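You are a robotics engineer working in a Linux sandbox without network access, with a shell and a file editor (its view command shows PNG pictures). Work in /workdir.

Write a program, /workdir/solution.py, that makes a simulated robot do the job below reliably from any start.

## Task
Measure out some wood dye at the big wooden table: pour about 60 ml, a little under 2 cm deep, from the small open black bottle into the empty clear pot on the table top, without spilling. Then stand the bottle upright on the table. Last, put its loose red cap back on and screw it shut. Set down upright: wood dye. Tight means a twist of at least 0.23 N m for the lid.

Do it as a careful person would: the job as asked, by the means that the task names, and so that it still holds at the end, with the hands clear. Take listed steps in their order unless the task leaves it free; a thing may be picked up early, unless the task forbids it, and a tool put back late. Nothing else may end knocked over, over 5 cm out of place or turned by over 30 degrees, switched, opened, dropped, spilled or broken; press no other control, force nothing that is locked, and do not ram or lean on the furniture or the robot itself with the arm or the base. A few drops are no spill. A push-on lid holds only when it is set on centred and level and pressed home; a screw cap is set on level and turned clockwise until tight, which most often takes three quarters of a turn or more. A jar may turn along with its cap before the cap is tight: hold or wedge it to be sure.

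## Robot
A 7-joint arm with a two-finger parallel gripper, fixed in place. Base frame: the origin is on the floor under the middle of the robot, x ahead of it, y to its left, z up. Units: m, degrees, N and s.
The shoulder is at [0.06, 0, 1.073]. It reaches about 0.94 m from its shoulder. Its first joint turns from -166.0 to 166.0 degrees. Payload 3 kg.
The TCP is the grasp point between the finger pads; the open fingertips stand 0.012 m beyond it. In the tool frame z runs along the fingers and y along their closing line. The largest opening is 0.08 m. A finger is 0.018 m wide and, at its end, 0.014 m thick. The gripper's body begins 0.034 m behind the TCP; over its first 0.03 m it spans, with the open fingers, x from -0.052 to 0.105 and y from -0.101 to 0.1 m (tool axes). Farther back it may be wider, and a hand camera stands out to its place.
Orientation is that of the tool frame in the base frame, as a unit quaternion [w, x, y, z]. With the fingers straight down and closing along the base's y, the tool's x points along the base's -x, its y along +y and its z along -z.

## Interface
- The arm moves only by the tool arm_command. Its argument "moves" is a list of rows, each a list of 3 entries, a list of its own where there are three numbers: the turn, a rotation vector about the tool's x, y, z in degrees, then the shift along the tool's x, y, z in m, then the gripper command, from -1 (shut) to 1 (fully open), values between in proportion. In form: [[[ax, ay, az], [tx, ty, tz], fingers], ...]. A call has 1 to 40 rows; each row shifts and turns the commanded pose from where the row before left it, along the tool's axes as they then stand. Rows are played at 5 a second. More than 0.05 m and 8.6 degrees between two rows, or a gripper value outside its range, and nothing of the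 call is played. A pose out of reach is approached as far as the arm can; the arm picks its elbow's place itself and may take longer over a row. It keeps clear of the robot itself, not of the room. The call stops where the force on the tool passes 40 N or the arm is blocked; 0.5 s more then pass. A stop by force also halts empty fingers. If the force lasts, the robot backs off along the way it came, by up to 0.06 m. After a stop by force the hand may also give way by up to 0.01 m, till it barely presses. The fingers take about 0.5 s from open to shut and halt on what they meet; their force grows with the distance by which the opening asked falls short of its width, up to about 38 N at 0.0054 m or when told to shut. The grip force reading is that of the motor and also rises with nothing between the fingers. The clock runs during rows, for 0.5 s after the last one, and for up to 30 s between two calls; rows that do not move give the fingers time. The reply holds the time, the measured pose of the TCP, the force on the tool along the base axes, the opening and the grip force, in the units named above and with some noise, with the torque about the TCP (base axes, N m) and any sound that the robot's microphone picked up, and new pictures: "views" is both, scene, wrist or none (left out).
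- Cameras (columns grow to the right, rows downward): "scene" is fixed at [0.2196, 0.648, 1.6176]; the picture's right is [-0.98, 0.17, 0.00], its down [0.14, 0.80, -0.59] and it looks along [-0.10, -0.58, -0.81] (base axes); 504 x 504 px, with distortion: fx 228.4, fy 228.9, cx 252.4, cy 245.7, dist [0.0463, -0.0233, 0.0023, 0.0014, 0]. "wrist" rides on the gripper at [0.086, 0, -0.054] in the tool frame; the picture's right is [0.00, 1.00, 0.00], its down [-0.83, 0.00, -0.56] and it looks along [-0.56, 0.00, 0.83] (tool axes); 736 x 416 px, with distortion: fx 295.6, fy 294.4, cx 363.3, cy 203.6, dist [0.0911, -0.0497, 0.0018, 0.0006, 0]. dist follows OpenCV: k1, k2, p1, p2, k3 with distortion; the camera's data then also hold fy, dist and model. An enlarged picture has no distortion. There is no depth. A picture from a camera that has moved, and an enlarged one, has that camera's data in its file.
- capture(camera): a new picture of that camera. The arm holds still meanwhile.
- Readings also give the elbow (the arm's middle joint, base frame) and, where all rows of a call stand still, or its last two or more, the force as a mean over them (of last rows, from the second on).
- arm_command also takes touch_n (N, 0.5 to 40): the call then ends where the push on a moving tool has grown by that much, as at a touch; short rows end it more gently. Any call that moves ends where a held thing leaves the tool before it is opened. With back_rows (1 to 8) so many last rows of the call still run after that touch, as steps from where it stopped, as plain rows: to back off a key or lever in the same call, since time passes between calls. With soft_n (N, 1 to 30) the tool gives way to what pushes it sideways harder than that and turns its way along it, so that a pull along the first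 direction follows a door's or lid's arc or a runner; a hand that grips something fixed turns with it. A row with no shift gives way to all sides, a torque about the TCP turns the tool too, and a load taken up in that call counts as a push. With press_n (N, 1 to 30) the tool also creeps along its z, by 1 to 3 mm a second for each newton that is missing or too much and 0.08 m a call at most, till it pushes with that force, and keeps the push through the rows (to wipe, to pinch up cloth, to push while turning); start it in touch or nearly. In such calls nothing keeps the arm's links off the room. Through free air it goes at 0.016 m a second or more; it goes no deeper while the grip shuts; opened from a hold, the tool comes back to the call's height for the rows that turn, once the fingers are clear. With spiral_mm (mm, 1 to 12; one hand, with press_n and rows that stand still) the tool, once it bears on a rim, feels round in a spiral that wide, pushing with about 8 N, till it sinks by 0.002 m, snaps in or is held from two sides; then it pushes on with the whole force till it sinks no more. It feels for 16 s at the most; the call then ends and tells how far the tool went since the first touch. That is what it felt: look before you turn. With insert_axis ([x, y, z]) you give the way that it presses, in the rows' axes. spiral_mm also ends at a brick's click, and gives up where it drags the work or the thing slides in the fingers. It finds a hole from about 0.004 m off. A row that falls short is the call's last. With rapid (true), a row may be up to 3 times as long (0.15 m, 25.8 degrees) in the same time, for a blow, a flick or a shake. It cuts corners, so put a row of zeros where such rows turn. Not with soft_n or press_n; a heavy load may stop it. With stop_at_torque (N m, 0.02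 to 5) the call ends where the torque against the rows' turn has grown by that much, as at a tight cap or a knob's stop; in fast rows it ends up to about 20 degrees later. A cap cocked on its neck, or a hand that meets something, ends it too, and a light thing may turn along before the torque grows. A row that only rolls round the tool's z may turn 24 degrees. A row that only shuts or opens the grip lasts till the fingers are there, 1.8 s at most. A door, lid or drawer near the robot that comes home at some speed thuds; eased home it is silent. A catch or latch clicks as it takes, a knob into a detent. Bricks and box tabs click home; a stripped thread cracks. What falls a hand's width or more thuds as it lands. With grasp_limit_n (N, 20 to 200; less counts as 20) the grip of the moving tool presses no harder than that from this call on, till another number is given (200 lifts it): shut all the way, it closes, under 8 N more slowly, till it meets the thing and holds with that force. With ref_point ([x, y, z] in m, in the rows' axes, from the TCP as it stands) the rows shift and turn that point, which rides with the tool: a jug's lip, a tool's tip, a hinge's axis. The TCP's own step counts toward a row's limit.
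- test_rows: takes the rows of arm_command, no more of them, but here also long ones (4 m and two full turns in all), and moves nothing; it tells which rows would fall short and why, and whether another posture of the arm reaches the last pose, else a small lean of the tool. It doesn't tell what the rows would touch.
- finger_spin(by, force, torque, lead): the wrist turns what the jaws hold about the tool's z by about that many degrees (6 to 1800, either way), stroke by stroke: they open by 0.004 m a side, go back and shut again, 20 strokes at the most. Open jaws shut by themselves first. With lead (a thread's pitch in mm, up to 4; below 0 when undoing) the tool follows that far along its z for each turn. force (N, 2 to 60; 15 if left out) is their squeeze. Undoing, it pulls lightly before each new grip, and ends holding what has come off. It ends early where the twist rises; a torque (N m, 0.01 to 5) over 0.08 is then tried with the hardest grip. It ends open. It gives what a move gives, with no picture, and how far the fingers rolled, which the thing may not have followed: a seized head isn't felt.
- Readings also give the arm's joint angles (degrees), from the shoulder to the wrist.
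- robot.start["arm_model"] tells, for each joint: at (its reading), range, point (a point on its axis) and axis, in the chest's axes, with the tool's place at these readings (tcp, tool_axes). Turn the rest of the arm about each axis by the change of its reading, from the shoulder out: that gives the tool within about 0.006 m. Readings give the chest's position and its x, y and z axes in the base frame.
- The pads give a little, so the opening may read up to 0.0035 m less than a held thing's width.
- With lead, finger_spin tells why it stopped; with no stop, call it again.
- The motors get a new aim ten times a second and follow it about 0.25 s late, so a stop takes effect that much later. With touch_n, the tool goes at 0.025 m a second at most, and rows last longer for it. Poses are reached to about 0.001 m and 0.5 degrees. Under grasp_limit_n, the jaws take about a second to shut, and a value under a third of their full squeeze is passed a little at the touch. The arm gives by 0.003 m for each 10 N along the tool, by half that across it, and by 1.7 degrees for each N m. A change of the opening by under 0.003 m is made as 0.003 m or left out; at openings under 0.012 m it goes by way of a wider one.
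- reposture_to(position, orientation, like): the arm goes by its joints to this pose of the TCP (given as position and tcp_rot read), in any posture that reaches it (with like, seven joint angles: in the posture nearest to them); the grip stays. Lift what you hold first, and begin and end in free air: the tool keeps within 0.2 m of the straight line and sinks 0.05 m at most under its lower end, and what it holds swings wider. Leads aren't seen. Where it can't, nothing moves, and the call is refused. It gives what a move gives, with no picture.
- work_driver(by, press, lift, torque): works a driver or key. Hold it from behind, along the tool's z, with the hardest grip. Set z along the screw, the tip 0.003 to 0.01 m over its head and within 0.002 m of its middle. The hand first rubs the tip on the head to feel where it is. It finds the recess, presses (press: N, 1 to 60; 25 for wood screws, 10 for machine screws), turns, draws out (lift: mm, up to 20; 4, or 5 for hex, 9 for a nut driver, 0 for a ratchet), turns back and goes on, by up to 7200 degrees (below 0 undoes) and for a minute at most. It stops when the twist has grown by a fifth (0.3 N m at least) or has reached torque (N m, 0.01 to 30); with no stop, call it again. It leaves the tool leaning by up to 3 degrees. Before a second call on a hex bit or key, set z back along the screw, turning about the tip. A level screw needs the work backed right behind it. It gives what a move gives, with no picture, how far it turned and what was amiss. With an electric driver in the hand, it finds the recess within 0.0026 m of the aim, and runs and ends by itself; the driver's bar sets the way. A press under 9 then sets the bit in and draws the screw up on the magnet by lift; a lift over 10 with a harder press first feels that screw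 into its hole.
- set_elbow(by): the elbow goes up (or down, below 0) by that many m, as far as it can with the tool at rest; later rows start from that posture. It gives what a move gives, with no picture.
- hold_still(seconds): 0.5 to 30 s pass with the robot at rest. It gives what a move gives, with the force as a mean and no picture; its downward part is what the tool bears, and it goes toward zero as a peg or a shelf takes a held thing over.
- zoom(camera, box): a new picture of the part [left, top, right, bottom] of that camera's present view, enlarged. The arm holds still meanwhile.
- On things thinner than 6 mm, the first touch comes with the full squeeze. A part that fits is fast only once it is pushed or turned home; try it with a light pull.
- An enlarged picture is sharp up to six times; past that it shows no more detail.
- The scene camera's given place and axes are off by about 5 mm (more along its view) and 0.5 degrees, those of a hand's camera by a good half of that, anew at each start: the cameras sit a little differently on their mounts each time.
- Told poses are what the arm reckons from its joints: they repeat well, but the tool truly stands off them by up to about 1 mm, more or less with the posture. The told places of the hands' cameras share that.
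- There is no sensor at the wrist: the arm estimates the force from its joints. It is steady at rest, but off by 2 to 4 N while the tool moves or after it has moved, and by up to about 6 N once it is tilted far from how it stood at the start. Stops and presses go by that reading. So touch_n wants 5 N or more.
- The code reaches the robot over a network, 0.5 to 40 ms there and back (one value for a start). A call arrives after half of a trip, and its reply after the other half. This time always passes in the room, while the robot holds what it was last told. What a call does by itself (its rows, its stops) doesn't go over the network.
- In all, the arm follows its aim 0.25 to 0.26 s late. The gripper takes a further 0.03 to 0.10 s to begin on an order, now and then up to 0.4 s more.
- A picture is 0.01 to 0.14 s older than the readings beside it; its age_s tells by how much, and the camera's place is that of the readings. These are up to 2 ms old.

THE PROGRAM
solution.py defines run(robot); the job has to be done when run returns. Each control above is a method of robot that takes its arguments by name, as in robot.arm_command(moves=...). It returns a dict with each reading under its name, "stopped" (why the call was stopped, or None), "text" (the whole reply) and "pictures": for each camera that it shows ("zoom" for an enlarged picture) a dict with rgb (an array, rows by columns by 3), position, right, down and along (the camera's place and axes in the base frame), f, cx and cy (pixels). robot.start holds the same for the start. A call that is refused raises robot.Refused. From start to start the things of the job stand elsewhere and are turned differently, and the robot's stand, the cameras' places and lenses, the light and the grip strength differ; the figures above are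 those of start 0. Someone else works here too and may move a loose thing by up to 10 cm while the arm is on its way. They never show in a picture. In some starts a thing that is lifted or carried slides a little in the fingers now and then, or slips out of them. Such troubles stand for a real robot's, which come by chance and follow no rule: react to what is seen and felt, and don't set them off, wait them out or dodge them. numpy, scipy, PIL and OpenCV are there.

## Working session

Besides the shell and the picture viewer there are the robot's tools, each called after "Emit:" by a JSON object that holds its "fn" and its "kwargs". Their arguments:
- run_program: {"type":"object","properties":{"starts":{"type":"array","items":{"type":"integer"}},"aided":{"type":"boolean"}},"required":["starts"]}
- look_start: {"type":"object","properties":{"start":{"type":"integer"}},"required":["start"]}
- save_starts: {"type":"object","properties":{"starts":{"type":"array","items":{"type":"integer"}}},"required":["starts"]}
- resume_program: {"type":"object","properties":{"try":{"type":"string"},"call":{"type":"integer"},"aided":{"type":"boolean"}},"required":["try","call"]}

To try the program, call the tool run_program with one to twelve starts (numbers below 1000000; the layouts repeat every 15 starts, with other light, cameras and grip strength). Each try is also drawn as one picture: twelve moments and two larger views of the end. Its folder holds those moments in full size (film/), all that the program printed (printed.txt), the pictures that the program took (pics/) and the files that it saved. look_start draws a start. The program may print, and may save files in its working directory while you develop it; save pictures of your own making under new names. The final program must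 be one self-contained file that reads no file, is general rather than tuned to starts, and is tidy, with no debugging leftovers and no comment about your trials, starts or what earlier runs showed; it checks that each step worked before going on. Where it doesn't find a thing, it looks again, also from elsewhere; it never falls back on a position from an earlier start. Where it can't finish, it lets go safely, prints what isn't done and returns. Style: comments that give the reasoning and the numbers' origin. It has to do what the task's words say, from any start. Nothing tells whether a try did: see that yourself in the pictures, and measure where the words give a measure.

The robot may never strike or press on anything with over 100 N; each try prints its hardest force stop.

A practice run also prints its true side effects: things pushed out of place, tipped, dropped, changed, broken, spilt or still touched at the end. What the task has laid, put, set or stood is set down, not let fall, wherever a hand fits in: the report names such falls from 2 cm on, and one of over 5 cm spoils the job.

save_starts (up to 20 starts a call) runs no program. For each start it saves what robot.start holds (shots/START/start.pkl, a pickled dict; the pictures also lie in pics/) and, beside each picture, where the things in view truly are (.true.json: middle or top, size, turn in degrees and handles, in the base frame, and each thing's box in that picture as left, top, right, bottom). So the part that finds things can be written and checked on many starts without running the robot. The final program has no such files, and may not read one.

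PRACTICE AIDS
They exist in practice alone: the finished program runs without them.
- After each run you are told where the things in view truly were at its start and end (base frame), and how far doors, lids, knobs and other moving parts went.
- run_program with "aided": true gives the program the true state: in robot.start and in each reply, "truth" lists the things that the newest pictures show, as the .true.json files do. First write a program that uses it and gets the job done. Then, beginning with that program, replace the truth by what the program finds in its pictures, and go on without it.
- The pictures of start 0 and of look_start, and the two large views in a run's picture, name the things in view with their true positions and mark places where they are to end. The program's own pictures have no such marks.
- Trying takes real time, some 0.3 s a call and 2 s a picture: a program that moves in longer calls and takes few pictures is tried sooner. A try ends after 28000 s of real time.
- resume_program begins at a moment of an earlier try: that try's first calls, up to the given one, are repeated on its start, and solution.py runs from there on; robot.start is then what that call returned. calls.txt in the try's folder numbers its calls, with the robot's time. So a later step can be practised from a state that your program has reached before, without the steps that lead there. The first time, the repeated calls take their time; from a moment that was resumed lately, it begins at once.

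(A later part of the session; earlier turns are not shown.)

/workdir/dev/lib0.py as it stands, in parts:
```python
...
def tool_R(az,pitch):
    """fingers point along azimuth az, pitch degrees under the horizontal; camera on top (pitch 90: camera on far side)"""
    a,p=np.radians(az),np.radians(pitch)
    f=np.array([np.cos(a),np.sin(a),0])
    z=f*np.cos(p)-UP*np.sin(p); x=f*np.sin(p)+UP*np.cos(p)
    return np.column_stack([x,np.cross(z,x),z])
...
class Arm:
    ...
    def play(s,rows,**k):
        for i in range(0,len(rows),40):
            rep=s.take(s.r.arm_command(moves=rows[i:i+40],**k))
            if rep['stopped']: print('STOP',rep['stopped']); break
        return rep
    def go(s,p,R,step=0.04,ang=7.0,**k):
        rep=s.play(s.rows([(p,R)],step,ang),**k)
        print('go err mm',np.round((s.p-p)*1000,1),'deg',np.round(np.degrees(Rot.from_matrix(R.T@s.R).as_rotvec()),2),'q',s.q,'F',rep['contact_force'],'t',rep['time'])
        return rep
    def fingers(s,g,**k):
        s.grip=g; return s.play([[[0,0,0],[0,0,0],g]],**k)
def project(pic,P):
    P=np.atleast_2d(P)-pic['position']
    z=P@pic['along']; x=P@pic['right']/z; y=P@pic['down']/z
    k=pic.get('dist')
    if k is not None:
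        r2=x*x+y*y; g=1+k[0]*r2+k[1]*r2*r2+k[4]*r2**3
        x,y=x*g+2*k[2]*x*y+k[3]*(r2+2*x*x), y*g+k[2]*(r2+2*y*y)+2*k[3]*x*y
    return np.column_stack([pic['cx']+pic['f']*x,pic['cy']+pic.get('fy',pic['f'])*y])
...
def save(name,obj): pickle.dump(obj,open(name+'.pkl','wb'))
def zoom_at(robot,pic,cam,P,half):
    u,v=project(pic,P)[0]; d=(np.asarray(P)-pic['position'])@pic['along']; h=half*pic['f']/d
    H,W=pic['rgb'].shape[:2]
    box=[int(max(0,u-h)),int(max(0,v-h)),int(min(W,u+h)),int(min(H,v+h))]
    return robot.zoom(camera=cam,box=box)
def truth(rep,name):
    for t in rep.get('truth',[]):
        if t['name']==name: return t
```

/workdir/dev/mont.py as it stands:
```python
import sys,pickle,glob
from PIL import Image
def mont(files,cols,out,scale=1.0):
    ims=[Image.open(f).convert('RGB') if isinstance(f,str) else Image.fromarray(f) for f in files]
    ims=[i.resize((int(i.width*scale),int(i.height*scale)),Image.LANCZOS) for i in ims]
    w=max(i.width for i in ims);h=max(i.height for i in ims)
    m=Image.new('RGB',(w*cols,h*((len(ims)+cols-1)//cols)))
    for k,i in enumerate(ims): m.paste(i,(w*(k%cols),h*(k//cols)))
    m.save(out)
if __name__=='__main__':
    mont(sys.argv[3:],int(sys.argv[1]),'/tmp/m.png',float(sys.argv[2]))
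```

View /tmp/m.png

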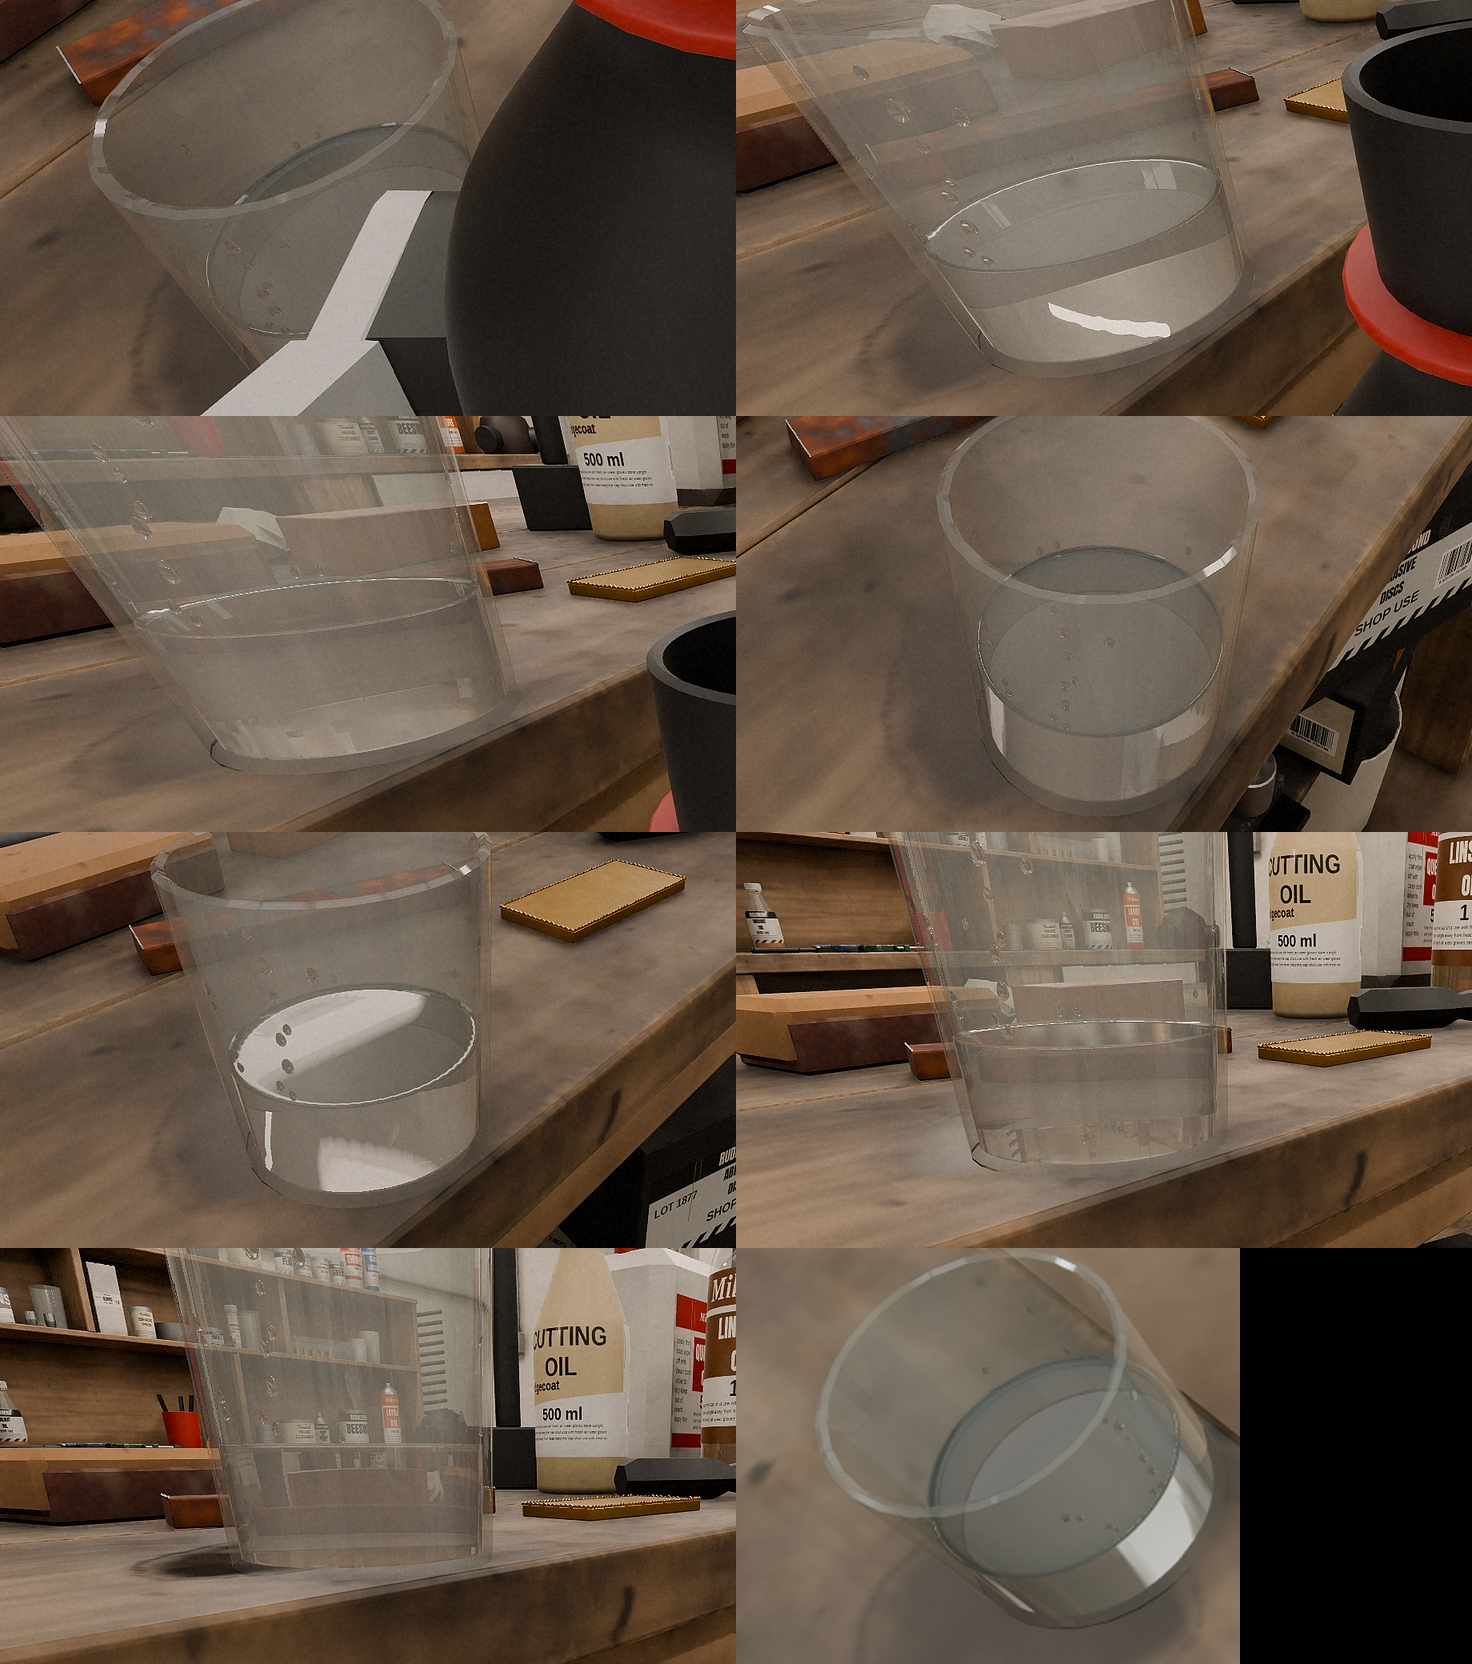

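```bash
cd /workdir; python3 -c "import cv2,scipy,numpy;print(cv2.__version__,scipy.__version__,numpy.__version__,hasattr(cv2,'SIFT_create'))"; tail -1 runs/005_start0/calls.txt; cat > dev/e5.py <<'EOF'
def brief(r):
    return {k:r.get(k) for k in ['time','position','contact_force','moment','finger_gap','finger_force','stopped','sound']}
def run(robot):
    A=Arm(robot)
    C=np.array([0.460,0.361,0.87]); B=np.array([0.393,0.458,0.87])
    A.go(A.p+[0,0,0.25],tool_R(-8,10))
    H=np.array([0.40,0.33,1.2])
    A.go(H,tool_R(-20,90))
    sc=robot.capture(camera='scene')['pictures']['scene']
    for az in [300,255,210,170]:
        A.go(H,tool_R(az,90)); save('hand%d'%az,(zoom_at(robot,sc,'scene',H+[0,0,0.09],0.14),A.p,A.R))
    R=tool_R(170,90)
    A.grip=0.4
    A.go(C+[0,0,0.2],R,views='wrist')
    A.go(C+[0,0,0.08],R,step=0.02,views='wrist')
    A.go(C+[0,0,0.016],R,step=0.01,views='wrist')
    print(brief(A.fingers(-1,views='wrist')))
    A.go(C+[0,0,0.22],R,step=0.02,views='wrist')
    A.go(B+[0,0,0.22],tool_R(280,90))
    R=tool_R(40,90)
    A.go(B+[0,0,0.22],R)
    A.go(B+[0,0,0.175],R,step=0.02,views='wrist'); print(A.rep['text'])
    r=A.go(B+[0,0,0.14],R,step=0.002,touch_n=6,views='wrist'); print(brief(r))
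    r=A.play([[[0,0,0],[0,0,0],-1]]*8,press_n=15,views='wrist'); print(r['text'])
    for i in range(10):
        r=A.play([[[0,0,5],[0,0,0],-1]]*6,press_n=25,stop_at_torque=0.35,views='wrist'); print(i,brief(r),A.q[6],truth(r,'wood dye bottle'),truth(r,'lid'))
        if r['stopped']: print(r['text']); break
    A.fingers(0.5)
    A.go(A.p+[0,0,0.08],A.R,views='wrist')
EOF
cat dev/lib0.py dev/e5.py > solution.py
```

```text
4.12.0 1.16.1 2.3.5 True
122 127.8 s zoom
```

Emit:
{"fn": "resume_program", "kwargs": {"try": "runs/005_start0", "call": 122, "aided": true}}

```text
start 0: the program ran to its end; ended at 185 s after 33 calls; force stops 1, the hardest at 48 N; side effects: none; picture: runs/006_start0/film.png
truly, at the start (base frame, m): wood dye bottle middle [0.391, 0.459, 0.944], turned 32.0 degrees; odds pot middle [0.553, 0.246, 0.912], turned 152.0 degrees; main table top [0.861, 0.387, 0.87], turned -45.0 degrees
truly, at the end (base frame, m): wood dye bottle middle [0.393, 0.46, 0.944], turned -4.0 degrees; odds pot middle [0.553, 0.246, 0.912], turned 152.0 degrees; main table top [0.861, 0.387, 0.87], turned -45.0 degrees; lid middle [0.393, 0.46, 1.014], turned 167.0 degrees; release spray can middle [0.544, 0.403, 0.945], turned -165.0 degrees; rag middle [0.38, 0.664, 0.895], its own corners [[0.411, 0.63, 0.871], [0.278, 0.61, 0.878], [0.342, 0.598, 0.924], [0.503, 0.653, 0.876]], 16% lying open; rag middle [0.562, 0.573, 0.892], its own corners [[0.623, 0.518, 0.871], [0.5, 0.48, 0.871], [0.5, 0.577, 0.878], [0.649, 0.575, 0.877]], 23% lying open; rag middle [0.249, 0.598, 0.872], its own corners [[0.199, 0.699, 0.871], [0.139, 0.611, 0.871], [0.302, 0.5, 0.871], [0.35, 0.593, 0.871]], 100% lying open; work cap middle [0.489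, 0.77, 1.076]; round file middle [0.782, 0.499, 0.884], turned -50.0 degrees; sanding block middle [0.749, 0.382, 0.886], turned -40.0 degrees; rusty steel bar middle [0.714, 0.276, 0.876], turned -65.0 degrees
truly, parts that move: bench vice jaw slides from -14 (shut) to 36 (open) mm: 0 at the start, 0 to 0 on the way, 0 at the end
 [1.006, 1.022]}
7 {'time': 179.1, 'position': [0.3934, 0.4597, 1.0212], 'contact_force': [-1.5, -1.8, 22.3], 'moment': [-0.32, 0.13, -0.12], 'finger_gap': 0.0346, 'finger_force': 38.2, 'stopped': None, 'sound': None} 75.6 {'name': 'wood dye bottle', 'centre': [0.393, 0.46, 0.944], 'size': [0.06, 0.06, 0.148], 'yaw': 29.0, 'tilt': 0, 'foot_top_z': [0.87, 1.018]} {'name': 'lid', 'centre': [0.393, 0.459, 1.014], 'size': [0.036, 0.036, 0.016], 'yaw': -145.0, 'tilt': 0, 'foot_top_z': [1.006, 1.022]}
8 {'time': 181.6, 'position': [0.3947, 0.4599, 1.0211], 'contact_force': [-0.7, -0.6, 23.7], 'moment': [0.04, 0.01, 0.07], 'finger_gap': 0.0346, 'finger_force': 37.6, 'stopped': None, 'sound': None} 104.7 {'name': 'wood dye bottle', 'centre': [0.395, 0.46, 0.944], 'size': [0.06, 0.06, 0.148], 'yaw': 15.0, 'tilt': 0, 'foot_top_z': [0.87, 1.018]} {'name': 'lid', 'centre': [0.395, 0.46, 1.014], 'size': [0.036, 0.036, 0.016], 'yaw': -175.0, 'tilt': 0, 'foot_top_z': [1.006, 1.022]}
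STOP stopped in row 6: the force on the tool passed its limit at 48 N (the readings are from after the stop); the commanded pose is now the measured one
9 {'time': 183.1, 'position': [0.3878, 0.4668, 1.0206], 'contact_force': [0.2, -1.4, 2.2], 'moment': [0.05, -0.03, 0.0], 'finger_gap': 0.0346, 'finger_force': 38.4, 'stopped': 'stopped in row 6: the force on the tool passed its limit at 48 N (the readings are from after the stop); the commanded pose is now the measured one', 'sound': None} 119.9 {'name': 'wood dye bottle', 'centre': [0.39, 0.463, 0.945], 'size': [0.06, 0.06, 0.148], 'yaw': -4.0, 'tilt': 3, 'foot_top_z': [0.869, 1.022]} {'name': 'lid', 'centre': [0.388, 0.467, 1.015], 'size': [0.036, 0.036, 0.016], 'yaw': 167.0, 'tilt': 3, 'foot_top_z': [1.005, 1.024]}
time: 183.1
position: [0.3878, 0.4668, 1.0206]
tcp_rot: [-0.019, 0.56, 0.828, 0.003]
contact_force: [0.2, -1.4, 2.2]
moment: [0.05, -0.03, 0.0]
finger_gap: 0.0346
finger_force: 38.4
joint angles: [64.8, 6.7, -10.7, 118.0, 4.2, 55.2, 119.9]
elbow: [0.1239, 0.1001, 1.3769]
joints allow a turn about the tool's z of: [0.0, -330.0]
chest position: [0.0, 0.0002, 1.073]
chest axes: [[1.0, 0.0001, 0.0], [-0.0001, 1.0, 0.0], [0.0, 0.0, 1.0]]
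stops so far: 1, the hardest at 48 N
stopped in row 6: the force on the tool passed its limit at 48 N (the readings are from after the stop); the commanded pose is now the measured one
go err mm [ 0.1 -0.5  0.3] deg [0. 0. 0.] q [108.8   4.1 -55.8 111.3   6.3  66.1 118.7] F [0.6, -1.6, -0.6] t 185.4
```

```bash
cd /workdir; grep -v -E "^(chest|elbow|joint|tcp_rot)" runs/006_start0/printed.txt | sed -E "s/'size': [^]]*\], //g; s/'name': //g; s/'foot_top_z': [^]]*\]//g; s/'stopped': None, 'sound': None//" | cut -c1-330 | head -48; python3 - <<'EOF'
import sys,pickle,glob; sys.path.insert(0,'dev')
from mont import mont
from lib0 import *
ims=[]
for az in [300,255,210,170]:
    r,p,R=pickle.load(open(f'runs/006_start0/hand{az}.pkl','rb')); pic=r['pictures']['zoom']; im=pic['rgb'].copy()
    for box,col in [((-0.052,0.105,-0.101,0.1,-0.064,-0.034),(0,255,0)),((-0.032,0.032,-0.101,0.1,-0.1,-0.034),(255,0,0))]:
        c=np.array([[x,y,z] for x in box[:2] for y in box[2:4] for z in box[4:]]); uv=project(pic,p+c@R.T).astype(int)
        for i in range(8):
            for j in range(i):
                if bin(i^j).count('1')==1: cv2.line(im,tuple(map(int,uv[i])),tuple(map(int,uv[j])),col,1)
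    ims.append(im)
w=sorted(glob.glob('runs/006_start0/pics/*wrist.png'))
w=[np.array(__import__('PIL.Image').Image.open(f).convert('RGB'))[:,116:620] for f in w]
mont(ims+[w[i] for i in [2,3,4,6,7,8,12,-1]],4,'/tmp/m.png',0.85)
EOF
```

```text
go err mm [0.7 0.2 0.6] deg [ 0.09  0.   -0.14] q [ 18.1 -42.2  31.5 168.1 -97.1  40.9 -42.5] F [-1.2, 0.1, -4.1] t 130.2
go err mm [ 0.6  0.5 -0.9] deg [ 0.11 -0.02 -0.08] q [  45.3  -15.7   -1.   116.9   -0.2   78.8 -115.8] F [0.2, -1.6, 0.9] t 133.2
go err mm [ 0.3 -0.6  0.9] deg [-0.3   0.17  0.57] q [ 40.3 -15.7   3.3 116.5   0.8  79.5 -76. ] F [-0.2, -1.2, 0.0] t 134.9
go err mm [-0.3 -0.1  0.3] deg [ 0.14 -0.18 -0.05] q [ 35.  -16.2   7.9 117.    2.3  78.9 -32.7] F [1.1, -0.3, 0.2] t 136.9
go err mm [ 0.   0.  -0.1] deg [-0.22 -0.06  0.34] q [ 29.5 -16.3  12.7 116.8   3.8  79.1  11.2] F [2.5, -1.1, 2.2] t 138.8
go err mm [-0.2 -0.2  0. ] deg [ 0.24  0.09 -0.36] q [ 24.6 -16.6  17.  116.7   4.8  79.5  49.6] F [0.9, 0.0, 1.2] t 140.5
go err mm [0.4 0.5 0.2] deg [-0.12 -0.1  -0.02] q [ 23.5  -1.4  18.5 120.3   0.5  60.9  51.7] F [-0.1, -1.1, 0.5] t 142.0
go err mm [-0.5 -0.2 -0.4] deg [-0.01 -0.11 -0.02] q [ 23.9   8.1  18.3 128.3  -3.7  44.1  54.7] F [0.3, -1.1, 2.2] t 143.9
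go err mm [-0.3 -0.1 -0.1] deg [-0.01 -0.11 -0.02] q [ 24.9  15.5  16.9 129.7  -7.7  35.7  57.4] F [0.5, -0.8, 2.6] t 145.9
{'time': 147.3, 'position': [0.4596, 0.3609, 0.886], 'contact_force': [-0.4, -0.2, 1.7], 'moment': [0.02, 0.2, -0.1], 'finger_gap': 0.0346, 'finger_force': 37.9, }
go err mm [-0.4  0.4 -0.9] deg [-0.01 -0.11 -0.02] q [ 23.2  -2.5  18.7 118.7   0.8  63.6  51.5] F [0.1, -1.6, 1.0] t 150.1
go err mm [0.3 0.2 0.9] deg [ 0.1  -0.24  0.34] q [ 29.5   2.5  24.9 112.8  -1.1  64.7 -44.9] F [0.8, -1.8, 1.3] t 153.8
go err mm [ 0.5 -0.3  0.5] deg [-0.35 -0.37  0.12] q [  26.6    3.    27.9  112.2   -1.8   65.6 -164.7] F [0.8, -0.4, 2.0] t 157.9
go err mm [-0.5  0.5  0.6] deg [-0.04  0.11 -0.6 ] q [  26.8    5.1   27.9  116.8   -2.9   58.7 -164.5] F [-1.0, -1.3, 2.3] t 159.0
time: 159.0
position: [0.3925, 0.4585, 1.0456]
contact_force: [-1.0, -1.3, 2.3]
moment: [0.13, 0.01, 0.01]
finger_gap: 0.0346
finger_force: 38.3
STOP stopped in row 14: the force on the tool changed by as much as was asked; the commanded pose now lies on the row's line, as far along as the tool got
go err mm [-0.5  0.2 14.4] deg [ 0.19 -0.18 -0.24] q [  26.8    6.7   27.9  118.2   -3.5   56.1 -163.7] F [0.1, -2.1, 2.8] t 162.3
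{'time': 162.3, 'position': [0.3925, 0.4582, 1.0244], 'contact_force': [0.1, -2.1, 2.8], 'moment': [0.14, 0.28, 0.01], 'finger_gap': 0.0346, 'finger_force': 38.2, 'stopped': "stopped in row 14: the force on the tool changed by as much as was asked; the commanded pose now lies on the row's line, as far along as the tool got", 'so
time: 164.4
position: [0.3925, 0.4586, 1.0243]
contact_force: [-1.2, -3.4, 15.8]
mean force: [-1.33, -3.44, 13.88]
moment: [0.08, 0.27, 0.06]
finger_gap: 0.0346
finger_force: 37.9
0 {'time': 166.1, 'position': [0.3929, 0.459, 1.0241], 'contact_force': [-2.2, -2.1, 24.5], 'moment': [-0.43, -0.03, -0.05], 'finger_gap': 0.0346, 'finger_force': 37.7, } -133.3 {'wood dye bottle', 'centre': [0.392, 0.458, 0.944], 'yaw': 33.0, 'tilt': 1, } {'lid', 'centre': [0.393, 0.459, 1.016], 'yaw': 65.0, 'tilt': 1, }
1 {'time': 167.8, 'position': [0.3931, 0.4593, 1.0237], 'contact_force': [-3.7, -3.0, 23.9], 'moment': [-0.28, 0.13, -0.14], 'finger_gap': 0.0346, 'finger_force': 37.9, } -103.3 {'wood dye bottle', 'centre': [0.393, 0.459, 0.944], 'yaw': 31.0, 'tilt': 1, } {'lid', 'centre': [0.393, 0.459, 1.016], 'yaw': 35.0, 'tilt': 1, }
2 {'time': 169.6, 'position': [0.3927, 0.4598, 1.0229], 'contact_force': [-3.0, -3.0, 21.4], 'moment': [-0.12, 0.21, -0.21], 'finger_gap': 0.0346, 'finger_force': 37.3, } -73.8 {'wood dye bottle', 'centre': [0.392, 0.459, 0.944], 'yaw': 30.0, 'tilt': 0, } {'lid', 'centre': [0.393, 0.459, 1.015], 'yaw': 5.0, 'tilt': 0, }
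3 {'time': 172.1, 'position': [0.3929, 0.4602, 1.0225], 'contact_force': [-0.6, -1.7, 23.6], 'moment': [0.09, 0.19, -0.09], 'finger_gap': 0.0346, 'finger_force': 37.9, } -44.2 {'wood dye bottle', 'centre': [0.393, 0.459, 0.944], 'yaw': 30.0, 'tilt': 0, } {'lid', 'centre': [0.393, 0.459, 1.015], 'yaw': -25.0, 'tilt': 0, }
4 {'time': 173.8, 'position': [0.3931, 0.4598, 1.0223], 'contact_force': [-1.7, -2.3, 24.0], 'moment': [0.0, 0.08, -0.08], 'finger_gap': 0.0346, 'finger_force': 37.7, } -14.1 {'wood dye bottle', 'centre': [0.393, 0.46, 0.944], 'yaw': 30.0, 'tilt': 0, } {'lid', 'centre': [0.393, 0.46, 1.015], 'yaw': -55.0, 'tilt': 0, }
5 {'time': 175.6, 'position': [0.3934, 0.4596, 1.022], 'contact_force': [-1.7, -1.8, 23.7], 'moment': [-0.08, -0.02, -0.11], 'finger_gap': 0.0346, 'finger_force': 37.3, } 15.6 {'wood dye bottle', 'centre': [0.393, 0.46, 0.944], 'yaw': 29.0, 'tilt': 0, } {'lid', 'centre': [0.393, 0.459, 1.014], 'yaw': -85.0, 'tilt': 0, }
6 {'time': 177.3, 'position': [0.3934, 0.4599, 1.0216], 'contact_force': [1.2, -2.1, 23.8], 'moment': [-0.23, 0.25, -0.01], 'finger_gap': 0.0346, 'finger_force': 38.4, } 45.6 {'wood dye bottle', 'centre': [0.393, 0.46, 0.944], 'yaw': 29.0, 'tilt': 0, } {'lid', 'centre': [0.393, 0.459, 1.014], 'yaw': -115.0, 'tilt': 0, }
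7 {'time': 179.1, 'position': [0.3934, 0.4597, 1.0212], 'contact_force': [-1.5, -1.8, 22.3], 'moment': [-0.32, 0.13, -0.12], 'finger_gap': 0.0346, 'finger_force': 38.2, } 75.6 {'wood dye bottle', 'centre': [0.393, 0.46, 0.944], 'yaw': 29.0, 'tilt': 0, } {'lid', 'centre': [0.393, 0.459, 1.014], 'yaw': -145.0, 'tilt': 0, }
8 {'time': 181.6, 'position': [0.3947, 0.4599, 1.0211], 'contact_force': [-0.7, -0.6, 23.7], 'moment': [0.04, 0.01, 0.07], 'finger_gap': 0.0346, 'finger_force': 37.6, } 104.7 {'wood dye bottle', 'centre': [0.395, 0.46, 0.944], 'yaw': 15.0, 'tilt': 0, } {'lid', 'centre': [0.395, 0.46, 1.014], 'yaw': -175.0, 'tilt': 0, }
STOP stopped in row 6: the force on the tool passed its limit at 48 N (the readings are from after the stop); the commanded pose is now the measured one
9 {'time': 183.1, 'position': [0.3878, 0.4668, 1.0206], 'contact_force': [0.2, -1.4, 2.2], 'moment': [0.05, -0.03, 0.0], 'finger_gap': 0.0346, 'finger_force': 38.4, 'stopped': 'stopped in row 6: the force on the tool passed its limit at 48 N (the readings are from after the stop); the commanded pose is now the measured one', 'so
time: 183.1
position: [0.3878, 0.4668, 1.0206]
contact_force: [0.2, -1.4, 2.2]
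moment: [0.05, -0.03, 0.0]
finger_gap: 0.0346
finger_force: 38.4
stops so far: 1, the hardest at 48 N
```

View /tmp/m.png

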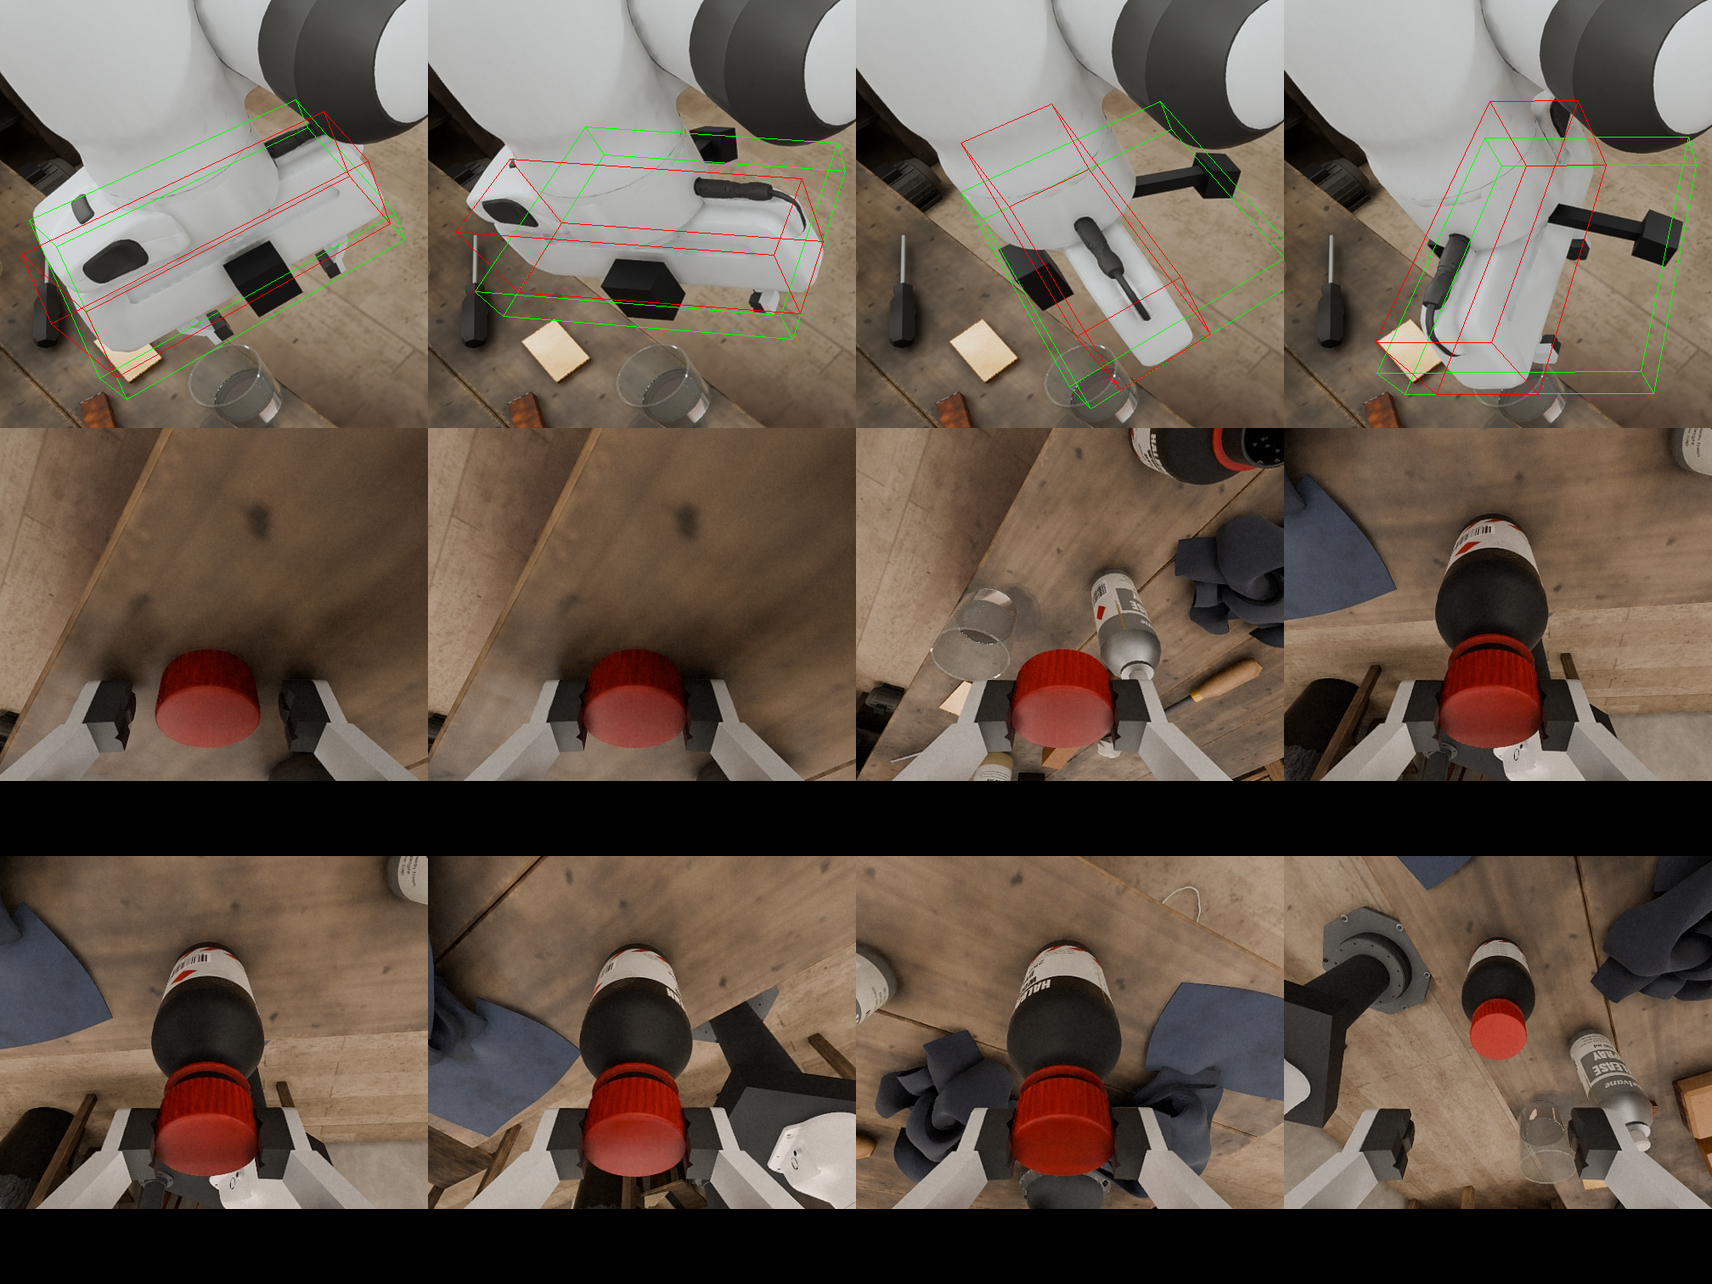

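```bash
cd /workdir; tail -9 runs/006_start0/calls.txt; cat > dev/e6.py <<'EOF'
def show(tag,r,A):
    b,l=truth(r,'wood dye bottle'),truth(r,'lid')
    s='' if not(b and l) else 'bottle %g lid %g rel %g tilt %g z %s'%(b['yaw'],l['yaw'],(l['yaw']-b['yaw'])%360,b['tilt'],l['centre'])
    print(tag,r['position'],r['contact_force'],r['moment'],'j7',A.q[6],s,(r['stopped'] or '')[:90],r.get('sound') or '')
def run(robot):
    A=Arm(robot); Z=[0,0,0]
    A.fingers(0.5)
    A.play([[[0,0,-15],Z,0.5]]*14)
    r=A.fingers(-1,views='wrist'); show('regrip',r,A)
    for i in range(4):
        r=A.play([[[0,0,2],Z,-1]]*4,press_n=30,views='wrist'); show('a%d'%i,r,A)
    for i in range(14):
        r=A.play([[[0,0,1],Z,-1]]*3,press_n=30,views='wrist'); show('b%d'%i,r,A)
    for i in range(3):
        r=A.play([[[0,0,-1],Z,-1]]*3,press_n=30,views='wrist'); show('back%d'%i,r,A)
    for t in [0.1,0.15,0.2,0.25,0.3,0.4,0.5]:
        r=A.play([[[0,0,1],Z,-1]]*14,press_n=30,stop_at_torque=t,views='wrist'); show('t%g'%t,r,A)
        r=A.play([[[0,0,-1],Z,-1]]*2,press_n=30,views='wrist'); show('  back',r,A)
    for i in range(6):
        r=A.play([[[0,0,-1],Z,-1]]*4,press_n=30,views='wrist'); show('undo%d'%i,r,A)
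    A.fingers(0.5)
    A.play([[Z,[0,0,-0.02],0.5]]*4)
EOF
cat dev/lib0.py dev/e6.py > solution.py
```

```text
147 172.1 s arm_command
148 173.8 s arm_command
149 175.6 s arm_command
150 177.3 s arm_command
151 179.1 s arm_command
152 181.6 s arm_command
153 183.1 s arm_command
154 184.1 s arm_command
155 185.4 s arm_command
```

Emit:
{"fn": "resume_program", "kwargs": {"try": "runs/006_start0", "call": 150, "aided": true}}

```text
start 0: the program ran to its end; ended at 240 s after 46 calls; force stops 0; side effects: none; picture: runs/007_start0/film.png
truly, at the start (base frame, m): wood dye bottle middle [0.391, 0.459, 0.944], turned 32.0 degrees; odds pot middle [0.553, 0.246, 0.912], turned 152.0 degrees; main table top [0.861, 0.387, 0.87], turned -45.0 degrees
truly, at the end (base frame, m): wood dye bottle middle [0.407, 0.471, 0.944], turned 16.0 degrees; main table top [0.861, 0.387, 0.87], turned -45.0 degrees; lid middle [0.407, 0.471, 1.014], turned 179.0 degrees; rag middle [0.38, 0.664, 0.895], its own corners [[0.411, 0.63, 0.871], [0.278, 0.61, 0.878], [0.342, 0.598, 0.924], [0.503, 0.653, 0.876]], 16% lying open; rag middle [0.562, 0.573, 0.892], its own corners [[0.623, 0.518, 0.871], [0.5, 0.48, 0.871], [0.5, 0.577, 0.878], [0.649, 0.575, 0.877]], 23% lying open; rag middle [0.249, 0.598, 0.872], its own corners [[0.199, 0.699, 0.871], [0.139, 0.611, 0.871], [0.302, 0.5, 0.871], [0.35, 0.593, 0.871]], 100% lying open; work cap middle [0.489, 0.77, 1.076]; bench vice jaw middle [0.453, 0.837, 1.006], slid to 0.0 (shut -0.014, open 0.036); round file middle [0.782, 0.499, 0.884], turned -50.0 degrees; sanding block middle [0.749, 0.382, 0.886], turned -40.0 degrees; rusty steel bar middle [0.714, 0.276, 0.876], turned -65.0 degrees
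truly, parts that move: bench vice jaw slides from -14 (shut) to 36 (open) mm: 0 at the start, 0 to 0 on the way, 0 at the end; bench vice screw turns from -1260 (shut) to 3240 (open) degrees: 0 at the start, 0 to 0 on the way, 0 at the end
 
STOP stopped in row 8: the torque grew by the amount asked; the commanded pose is now the measured one
t0.25 [0.3974, 0.4674, 1.0105] [-0.9, -1.1, 2.3] [0.07, -0.11, 0.02] j7 -91.6 bottle 3 lid 170 rel 167 tilt 0 z [0.401, 0.465, 1.014] stopped in row 8: the torque grew by the amount asked; the commanded pose is now the measu 
  back [0.398, 0.4682, 1.0105] [-4.1, -5.2, 25.0] [-0.13, 0.13, -0.3] j7 -92.8 bottle 5 lid 171 rel 166 tilt 0 z [0.402, 0.466, 1.014]  
STOP stopped in row 4: the torque grew by the amount asked; the commanded pose is now the measured one
t0.3 [0.3984, 0.4687, 1.0105] [-0.4, 0.3, 4.6] [-0.12, 0.03, -0.01] j7 -91.0 bottle 3 lid 169 rel 166 tilt 0 z [0.402, 0.466, 1.014] stopped in row 4: the torque grew by the amount asked; the commanded pose is now the measu 
  back [0.3992, 0.4697, 1.0105] [-4.2, -4.6, 26.8] [-0.44, 0.19, -0.33] j7 -92.4 bottle 5 lid 171 rel 166 tilt 0 z [0.403, 0.467, 1.014]  
STOP stopped in row 9: the torque grew by the amount asked; the commanded pose is now the measured one
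t0.4 [0.4003, 0.4707, 1.0105] [0.4, -0.5, 6.0] [0.09, 0.28, 0.14] j7 -84.9 bottle -2 lid 164 rel 166 tilt 1 z [0.404, 0.468, 1.014] stopped in row 9: the torque grew by the amount asked; the commanded pose is now the measu 
  back [0.4011, 0.4715, 1.0102] [-1.3, -2.4, 24.8] [-0.39, 0.47, -0.16] j7 -86.4 bottle 0 lid 166 rel 166 tilt 0 z [0.405, 0.469, 1.014]  
t0.5 [0.403, 0.4731, 1.0097] [-0.2, -1.7, 29.4] [-0.27, 0.09, -0.01] j7 -72.7 bottle -10 lid 153 rel 163 tilt 0 z [0.406, 0.469, 1.014]  
  back [0.4027, 0.4731, 1.0097] [0.5, -2.1, 30.1] [-0.11, 0.11, -0.33] j7 -74.3 bottle -9 lid 155 rel 164 tilt 0 z [0.406, 0.469, 1.014]  
undo0 [0.4025, 0.4732, 1.0097] [1.5, -1.1, 29.6] [-0.08, 0.26, -0.39] j7 -78.1 bottle -5 lid 159 rel 164 tilt 0 z [0.406, 0.47, 1.014]  
undo1 [0.4022, 0.4735, 1.0096] [-2.0, -0.6, 30.7] [-0.27, 0.1, -0.35] j7 -82.3 bottle -1 lid 163 rel 164 tilt 0 z [0.406, 0.47, 1.014]  
undo2 [0.4022, 0.4731, 1.0095] [-2.0, -0.7, 29.4] [-0.23, 0.02, -0.39] j7 -86.1 bottle 3 lid 167 rel 164 tilt 0 z [0.406, 0.47, 1.014]  
undo3 [0.402, 0.4732, 1.0095] [0.5, -1.4, 31.8] [0.24, 0.25, -0.4] j7 -90.0 bottle 7 lid 171 rel 164 tilt 0 z [0.406, 0.47, 1.014]  
undo4 [0.4022, 0.4731, 1.0094] [-0.1, -1.3, 28.7] [0.11, -0.07, -0.28] j7 -94.4 bottle 12 lid 175 rel 163 tilt 0 z [0.406, 0.471, 1.014]  
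undo5 [0.4024, 0.4736, 1.0094] [-0.4, -1.5, 30.0] [0.06, -0.01, -0.31] j7 -98.0 bottle 15 lid 179 rel 164 tilt 0 z [0.407, 0.471, 1.014]
```

```bash
cd /workdir; cat runs/007_start0/printed.txt | grep -v STOP | cut -c1-220
```

```text
regrip [0.3925, 0.4586, 1.0131] [1.0, -1.2, 1.8] [0.24, 0.03, -0.18] j7 -163.2 bottle 28 lid -122 rel 210 tilt 2 z [0.396, 0.461, 1.015]  
a0 [0.393, 0.4614, 1.0123] [-3.5, -1.9, 30.1] [0.1, -0.11, -0.26] j7 -154.4 bottle 25 lid -130 rel 205 tilt 1 z [0.397, 0.463, 1.014]  
a1 [0.3932, 0.4613, 1.0122] [-2.6, 0.3, 28.8] [0.19, -0.06, -0.16] j7 -146.7 bottle 25 lid -138 rel 197 tilt 2 z [0.397, 0.463, 1.014]  
a2 [0.3932, 0.4615, 1.0122] [-2.3, 0.1, 31.6] [-0.03, 0.04, -0.1] j7 -138.9 bottle 24 lid -146 rel 190 tilt 2 z [0.398, 0.462, 1.014]  
a3 [0.393, 0.4614, 1.0122] [-2.8, 0.2, 28.7] [0.09, -0.21, -0.11] j7 -130.8 bottle 24 lid -154 rel 182 tilt 2 z [0.397, 0.462, 1.014]  
b0 [0.3928, 0.4614, 1.0121] [-2.1, -0.6, 30.7] [-0.09, 0.07, 0.02] j7 -128.1 bottle 24 lid -157 rel 179 tilt 2 z [0.397, 0.461, 1.014]  
b1 [0.393, 0.4612, 1.0121] [-3.8, 2.0, 30.6] [-0.12, -0.28, -0.09] j7 -125.0 bottle 24 lid -160 rel 176 tilt 2 z [0.398, 0.461, 1.014]  
b2 [0.3928, 0.4613, 1.0121] [-2.5, 0.9, 31.1] [0.01, -0.11, 0.0] j7 -122.0 bottle 24 lid -163 rel 173 tilt 2 z [0.397, 0.461, 1.014]  
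b3 [0.393, 0.4622, 1.012] [-1.4, -0.9, 31.1] [-0.02, 0.25, -0.04] j7 -118.7 bottle 23 lid -166 rel 171 tilt 2 z [0.398, 0.462, 1.014]  
b4 [0.3931, 0.4612, 1.012] [-0.7, 2.5, 29.2] [-0.23, -0.16, 0.22] j7 -116.2 bottle 21 lid -169 rel 170 tilt 3 z [0.398, 0.46, 1.014]  
b5 [0.3935, 0.4617, 1.012] [-1.5, 1.4, 29.9] [0.23, -0.19, 0.01] j7 -112.9 bottle 19 lid -172 rel 169 tilt 2 z [0.398, 0.461, 1.014]  
b6 [0.3939, 0.4614, 1.012] [-0.1, 2.0, 30.1] [0.07, 0.02, 0.03] j7 -110.2 bottle 16 lid -175 rel 169 tilt 2 z [0.398, 0.46, 1.014]  
b7 [0.3944, 0.4619, 1.012] [0.5, 3.1, 30.6] [0.01, -0.18, 0.11] j7 -107.1 bottle 13 lid -178 rel 169 tilt 2 z [0.399, 0.46, 1.014]  
b8 [0.3947, 0.4619, 1.0119] [1.7, 3.4, 28.4] [-0.21, -0.13, -0.04] j7 -104.2 bottle 11 lid 179 rel 168 tilt 2 z [0.399, 0.46, 1.014]  
b9 [0.3945, 0.462, 1.0118] [2.1, 2.8, 30.1] [-0.07, -0.1, -0.16] j7 -100.7 bottle 7 lid 176 rel 169 tilt 2 z [0.399, 0.46, 1.014]  
b10 [0.395, 0.4618, 1.0118] [2.5, 1.7, 28.1] [0.14, -0.05, -0.15] j7 -97.8 bottle 4 lid 173 rel 169 tilt 2 z [0.399, 0.459, 1.014]  
b11 [0.3948, 0.4613, 1.0119] [2.6, 2.9, 29.6] [0.09, 0.01, 0.04] j7 -95.2 bottle 2 lid 171 rel 169 tilt 3 z [0.399, 0.459, 1.014]  
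b12 [0.3952, 0.4616, 1.0118] [2.9, 2.6, 30.6] [-0.03, 0.14, -0.1] j7 -92.3 bottle -1 lid 168 rel 169 tilt 2 z [0.399, 0.459, 1.014]  
b13 [0.3954, 0.4604, 1.0119] [3.1, 2.7, 30.4] [-0.29, -0.05, -0.02] j7 -89.3 bottle -4 lid 164 rel 168 tilt 3 z [0.399, 0.458, 1.014]  
back0 [0.3951, 0.4613, 1.0118] [2.3, 2.1, 30.0] [-0.15, -0.03, -0.29] j7 -91.5 bottle -2 lid 167 rel 169 tilt 2 z [0.399, 0.459, 1.014]  
back1 [0.3943, 0.4616, 1.0118] [0.8, 0.4, 30.4] [-0.19, 0.02, -0.25] j7 -94.7 bottle 1 lid 170 rel 169 tilt 2 z [0.398, 0.459, 1.014]  
back2 [0.3942, 0.4613, 1.0118] [0.8, 0.8, 30.1] [-0.1, 0.14, -0.1] j7 -97.6 bottle 4 lid 173 rel 169 tilt 2 z [0.398, 0.459, 1.014]  
t0.1 [0.394, 0.4614, 1.0119] [1.2, -1.3, 1.4] [-0.1, 0.37, -0.08] j7 -96.9 bottle 4 lid 172 rel 168 tilt 2 z [0.398, 0.459, 1.014] stopped in row 3: the torque grew by the amount asked; the commanded pose is now the meas
  back [0.3948, 0.4636, 1.0112] [-1.4, -1.7, 23.5] [-0.19, 0.09, -0.19] j7 -98.1 bottle 5 lid 174 rel 169 tilt 1 z [0.399, 0.461, 1.014]  
t0.15 [0.3954, 0.4642, 1.011] [1.0, -0.6, 1.5] [-0.15, 0.18, -0.04] j7 -94.9 bottle 3 lid 171 rel 168 tilt 1 z [0.4, 0.462, 1.014] stopped in row 5: the torque grew by the amount asked; the commanded pose is now the meas
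  back [0.3953, 0.4651, 1.0106] [-2.8, -1.5, 24.6] [-0.48, 0.02, -0.24] j7 -96.4 bottle 5 lid 173 rel 168 tilt 0 z [0.4, 0.463, 1.014]  
t0.2 [0.3957, 0.4657, 1.0107] [-0.6, -0.4, 1.4] [0.18, 0.01, -0.04] j7 -95.5 bottle 5 lid 173 rel 168 tilt 0 z [0.4, 0.463, 1.014] stopped in row 3: the torque grew by the amount asked; the commanded pose is now the meas
  back [0.3965, 0.4662, 1.0104] [-3.3, -4.5, 25.4] [-0.19, 0.13, -0.25] j7 -96.8 bottle 7 lid 174 rel 167 tilt 0 z [0.401, 0.464, 1.014]  
t0.25 [0.3974, 0.4674, 1.0105] [-0.9, -1.1, 2.3] [0.07, -0.11, 0.02] j7 -91.6 bottle 3 lid 170 rel 167 tilt 0 z [0.401, 0.465, 1.014] stopped in row 8: the torque grew by the amount asked; the commanded pose is now the m
  back [0.398, 0.4682, 1.0105] [-4.1, -5.2, 25.0] [-0.13, 0.13, -0.3] j7 -92.8 bottle 5 lid 171 rel 166 tilt 0 z [0.402, 0.466, 1.014]  
t0.3 [0.3984, 0.4687, 1.0105] [-0.4, 0.3, 4.6] [-0.12, 0.03, -0.01] j7 -91.0 bottle 3 lid 169 rel 166 tilt 0 z [0.402, 0.466, 1.014] stopped in row 4: the torque grew by the amount asked; the commanded pose is now the me
  back [0.3992, 0.4697, 1.0105] [-4.2, -4.6, 26.8] [-0.44, 0.19, -0.33] j7 -92.4 bottle 5 lid 171 rel 166 tilt 0 z [0.403, 0.467, 1.014]  
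t0.4 [0.4003, 0.4707, 1.0105] [0.4, -0.5, 6.0] [0.09, 0.28, 0.14] j7 -84.9 bottle -2 lid 164 rel 166 tilt 1 z [0.404, 0.468, 1.014] stopped in row 9: the torque grew by the amount asked; the commanded pose is now the mea
  back [0.4011, 0.4715, 1.0102] [-1.3, -2.4, 24.8] [-0.39, 0.47, -0.16] j7 -86.4 bottle 0 lid 166 rel 166 tilt 0 z [0.405, 0.469, 1.014]  
t0.5 [0.403, 0.4731, 1.0097] [-0.2, -1.7, 29.4] [-0.27, 0.09, -0.01] j7 -72.7 bottle -10 lid 153 rel 163 tilt 0 z [0.406, 0.469, 1.014]  
  back [0.4027, 0.4731, 1.0097] [0.5, -2.1, 30.1] [-0.11, 0.11, -0.33] j7 -74.3 bottle -9 lid 155 rel 164 tilt 0 z [0.406, 0.469, 1.014]  
undo0 [0.4025, 0.4732, 1.0097] [1.5, -1.1, 29.6] [-0.08, 0.26, -0.39] j7 -78.1 bottle -5 lid 159 rel 164 tilt 0 z [0.406, 0.47, 1.014]  
undo1 [0.4022, 0.4735, 1.0096] [-2.0, -0.6, 30.7] [-0.27, 0.1, -0.35] j7 -82.3 bottle -1 lid 163 rel 164 tilt 0 z [0.406, 0.47, 1.014]  
undo2 [0.4022, 0.4731, 1.0095] [-2.0, -0.7, 29.4] [-0.23, 0.02, -0.39] j7 -86.1 bottle 3 lid 167 rel 164 tilt 0 z [0.406, 0.47, 1.014]  
undo3 [0.402, 0.4732, 1.0095] [0.5, -1.4, 31.8] [0.24, 0.25, -0.4] j7 -90.0 bottle 7 lid 171 rel 164 tilt 0 z [0.406, 0.47, 1.014]  
undo4 [0.4022, 0.4731, 1.0094] [-0.1, -1.3, 28.7] [0.11, -0.07, -0.28] j7 -94.4 bottle 12 lid 175 rel 163 tilt 0 z [0.406, 0.471, 1.014]  
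undo5 [0.4024, 0.4736, 1.0094] [-0.4, -1.5, 30.0] [0.06, -0.01, -0.31] j7 -98.0 bottle 15 lid 179 rel 164 tilt 0 z [0.407, 0.471, 1.014]  
```

```bash
cd /workdir; cat > dev/e7.py <<'EOF'
def rel(r):
    b,l=truth(r,'wood dye bottle'),truth(r,'lid')
    return '' if not(b and l) else 'bottle %g rel %g tilt %g %s'%(b['yaw'],(l['yaw']-b['yaw'])%360,b['tilt'],l['centre'])
def run(robot):
    A=Arm(robot); Z=[0,0,0]
    r=A.play([[Z,[0,0,-0.0035],-1]]*2); print('unload',r['position'],r['contact_force'])
    r=A.fingers(0.5); print('open',r['position'])
    A.play([[[0,0,-15],Z,0.5]]*14)
    def series(tag,d,n,g=-1,**k):
        M=[];F=[]
        for i in range(n):
            r=A.play([[[0,0,d],Z,g]]*3,views='wrist' if i==n-1 else 'none',**k); M.append(r['moment'][2]); F.append(r['contact_force'][2])
        print(tag,'Mz mean %.3f sd %.3f'%(np.mean(M[1:]),np.std(M[1:])),'Fz %.1f'%np.mean(F[1:]),r['position'],rel(r),r['stopped'] or '',M)
    series('air+',1,10,0.5); series('air-',-1,10,0.5)
    r=A.fingers(-1,views='wrist'); print('shut',r['position'],r['contact_force'],rel(r))
    series('run+',1,10,press_n=10)
    series('10+',2,8,press_n=10)
    series('10+',1,12,press_n=10); series('10-',-1,12,press_n=10)
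    series('20+',1,14,press_n=20); series('20-',-1,14,press_n=20)
    series('30+',1,14,press_n=30); series('30-',-1,14,press_n=30)
    r=A.play([[Z,[0,0,0.001],-1]]*2); print('more',r['position'],r['contact_force'],r['stopped'])
    series('36+',1,14); series('36-',-1,14)
    series('36+',1,6)
    r=A.play([[Z,[0,0,0.0005],-1]]*2); print('more',r['position'],r['contact_force'],r['stopped'])
    series('39+',1,6)
    r=A.play([[Z,[0,0,0.0005],-1]]*2); print('more',r['position'],r['contact_force'],r['stopped'])
EOF
cat dev/lib0.py dev/e7.py > solution.py
```

```text
(no output)
```

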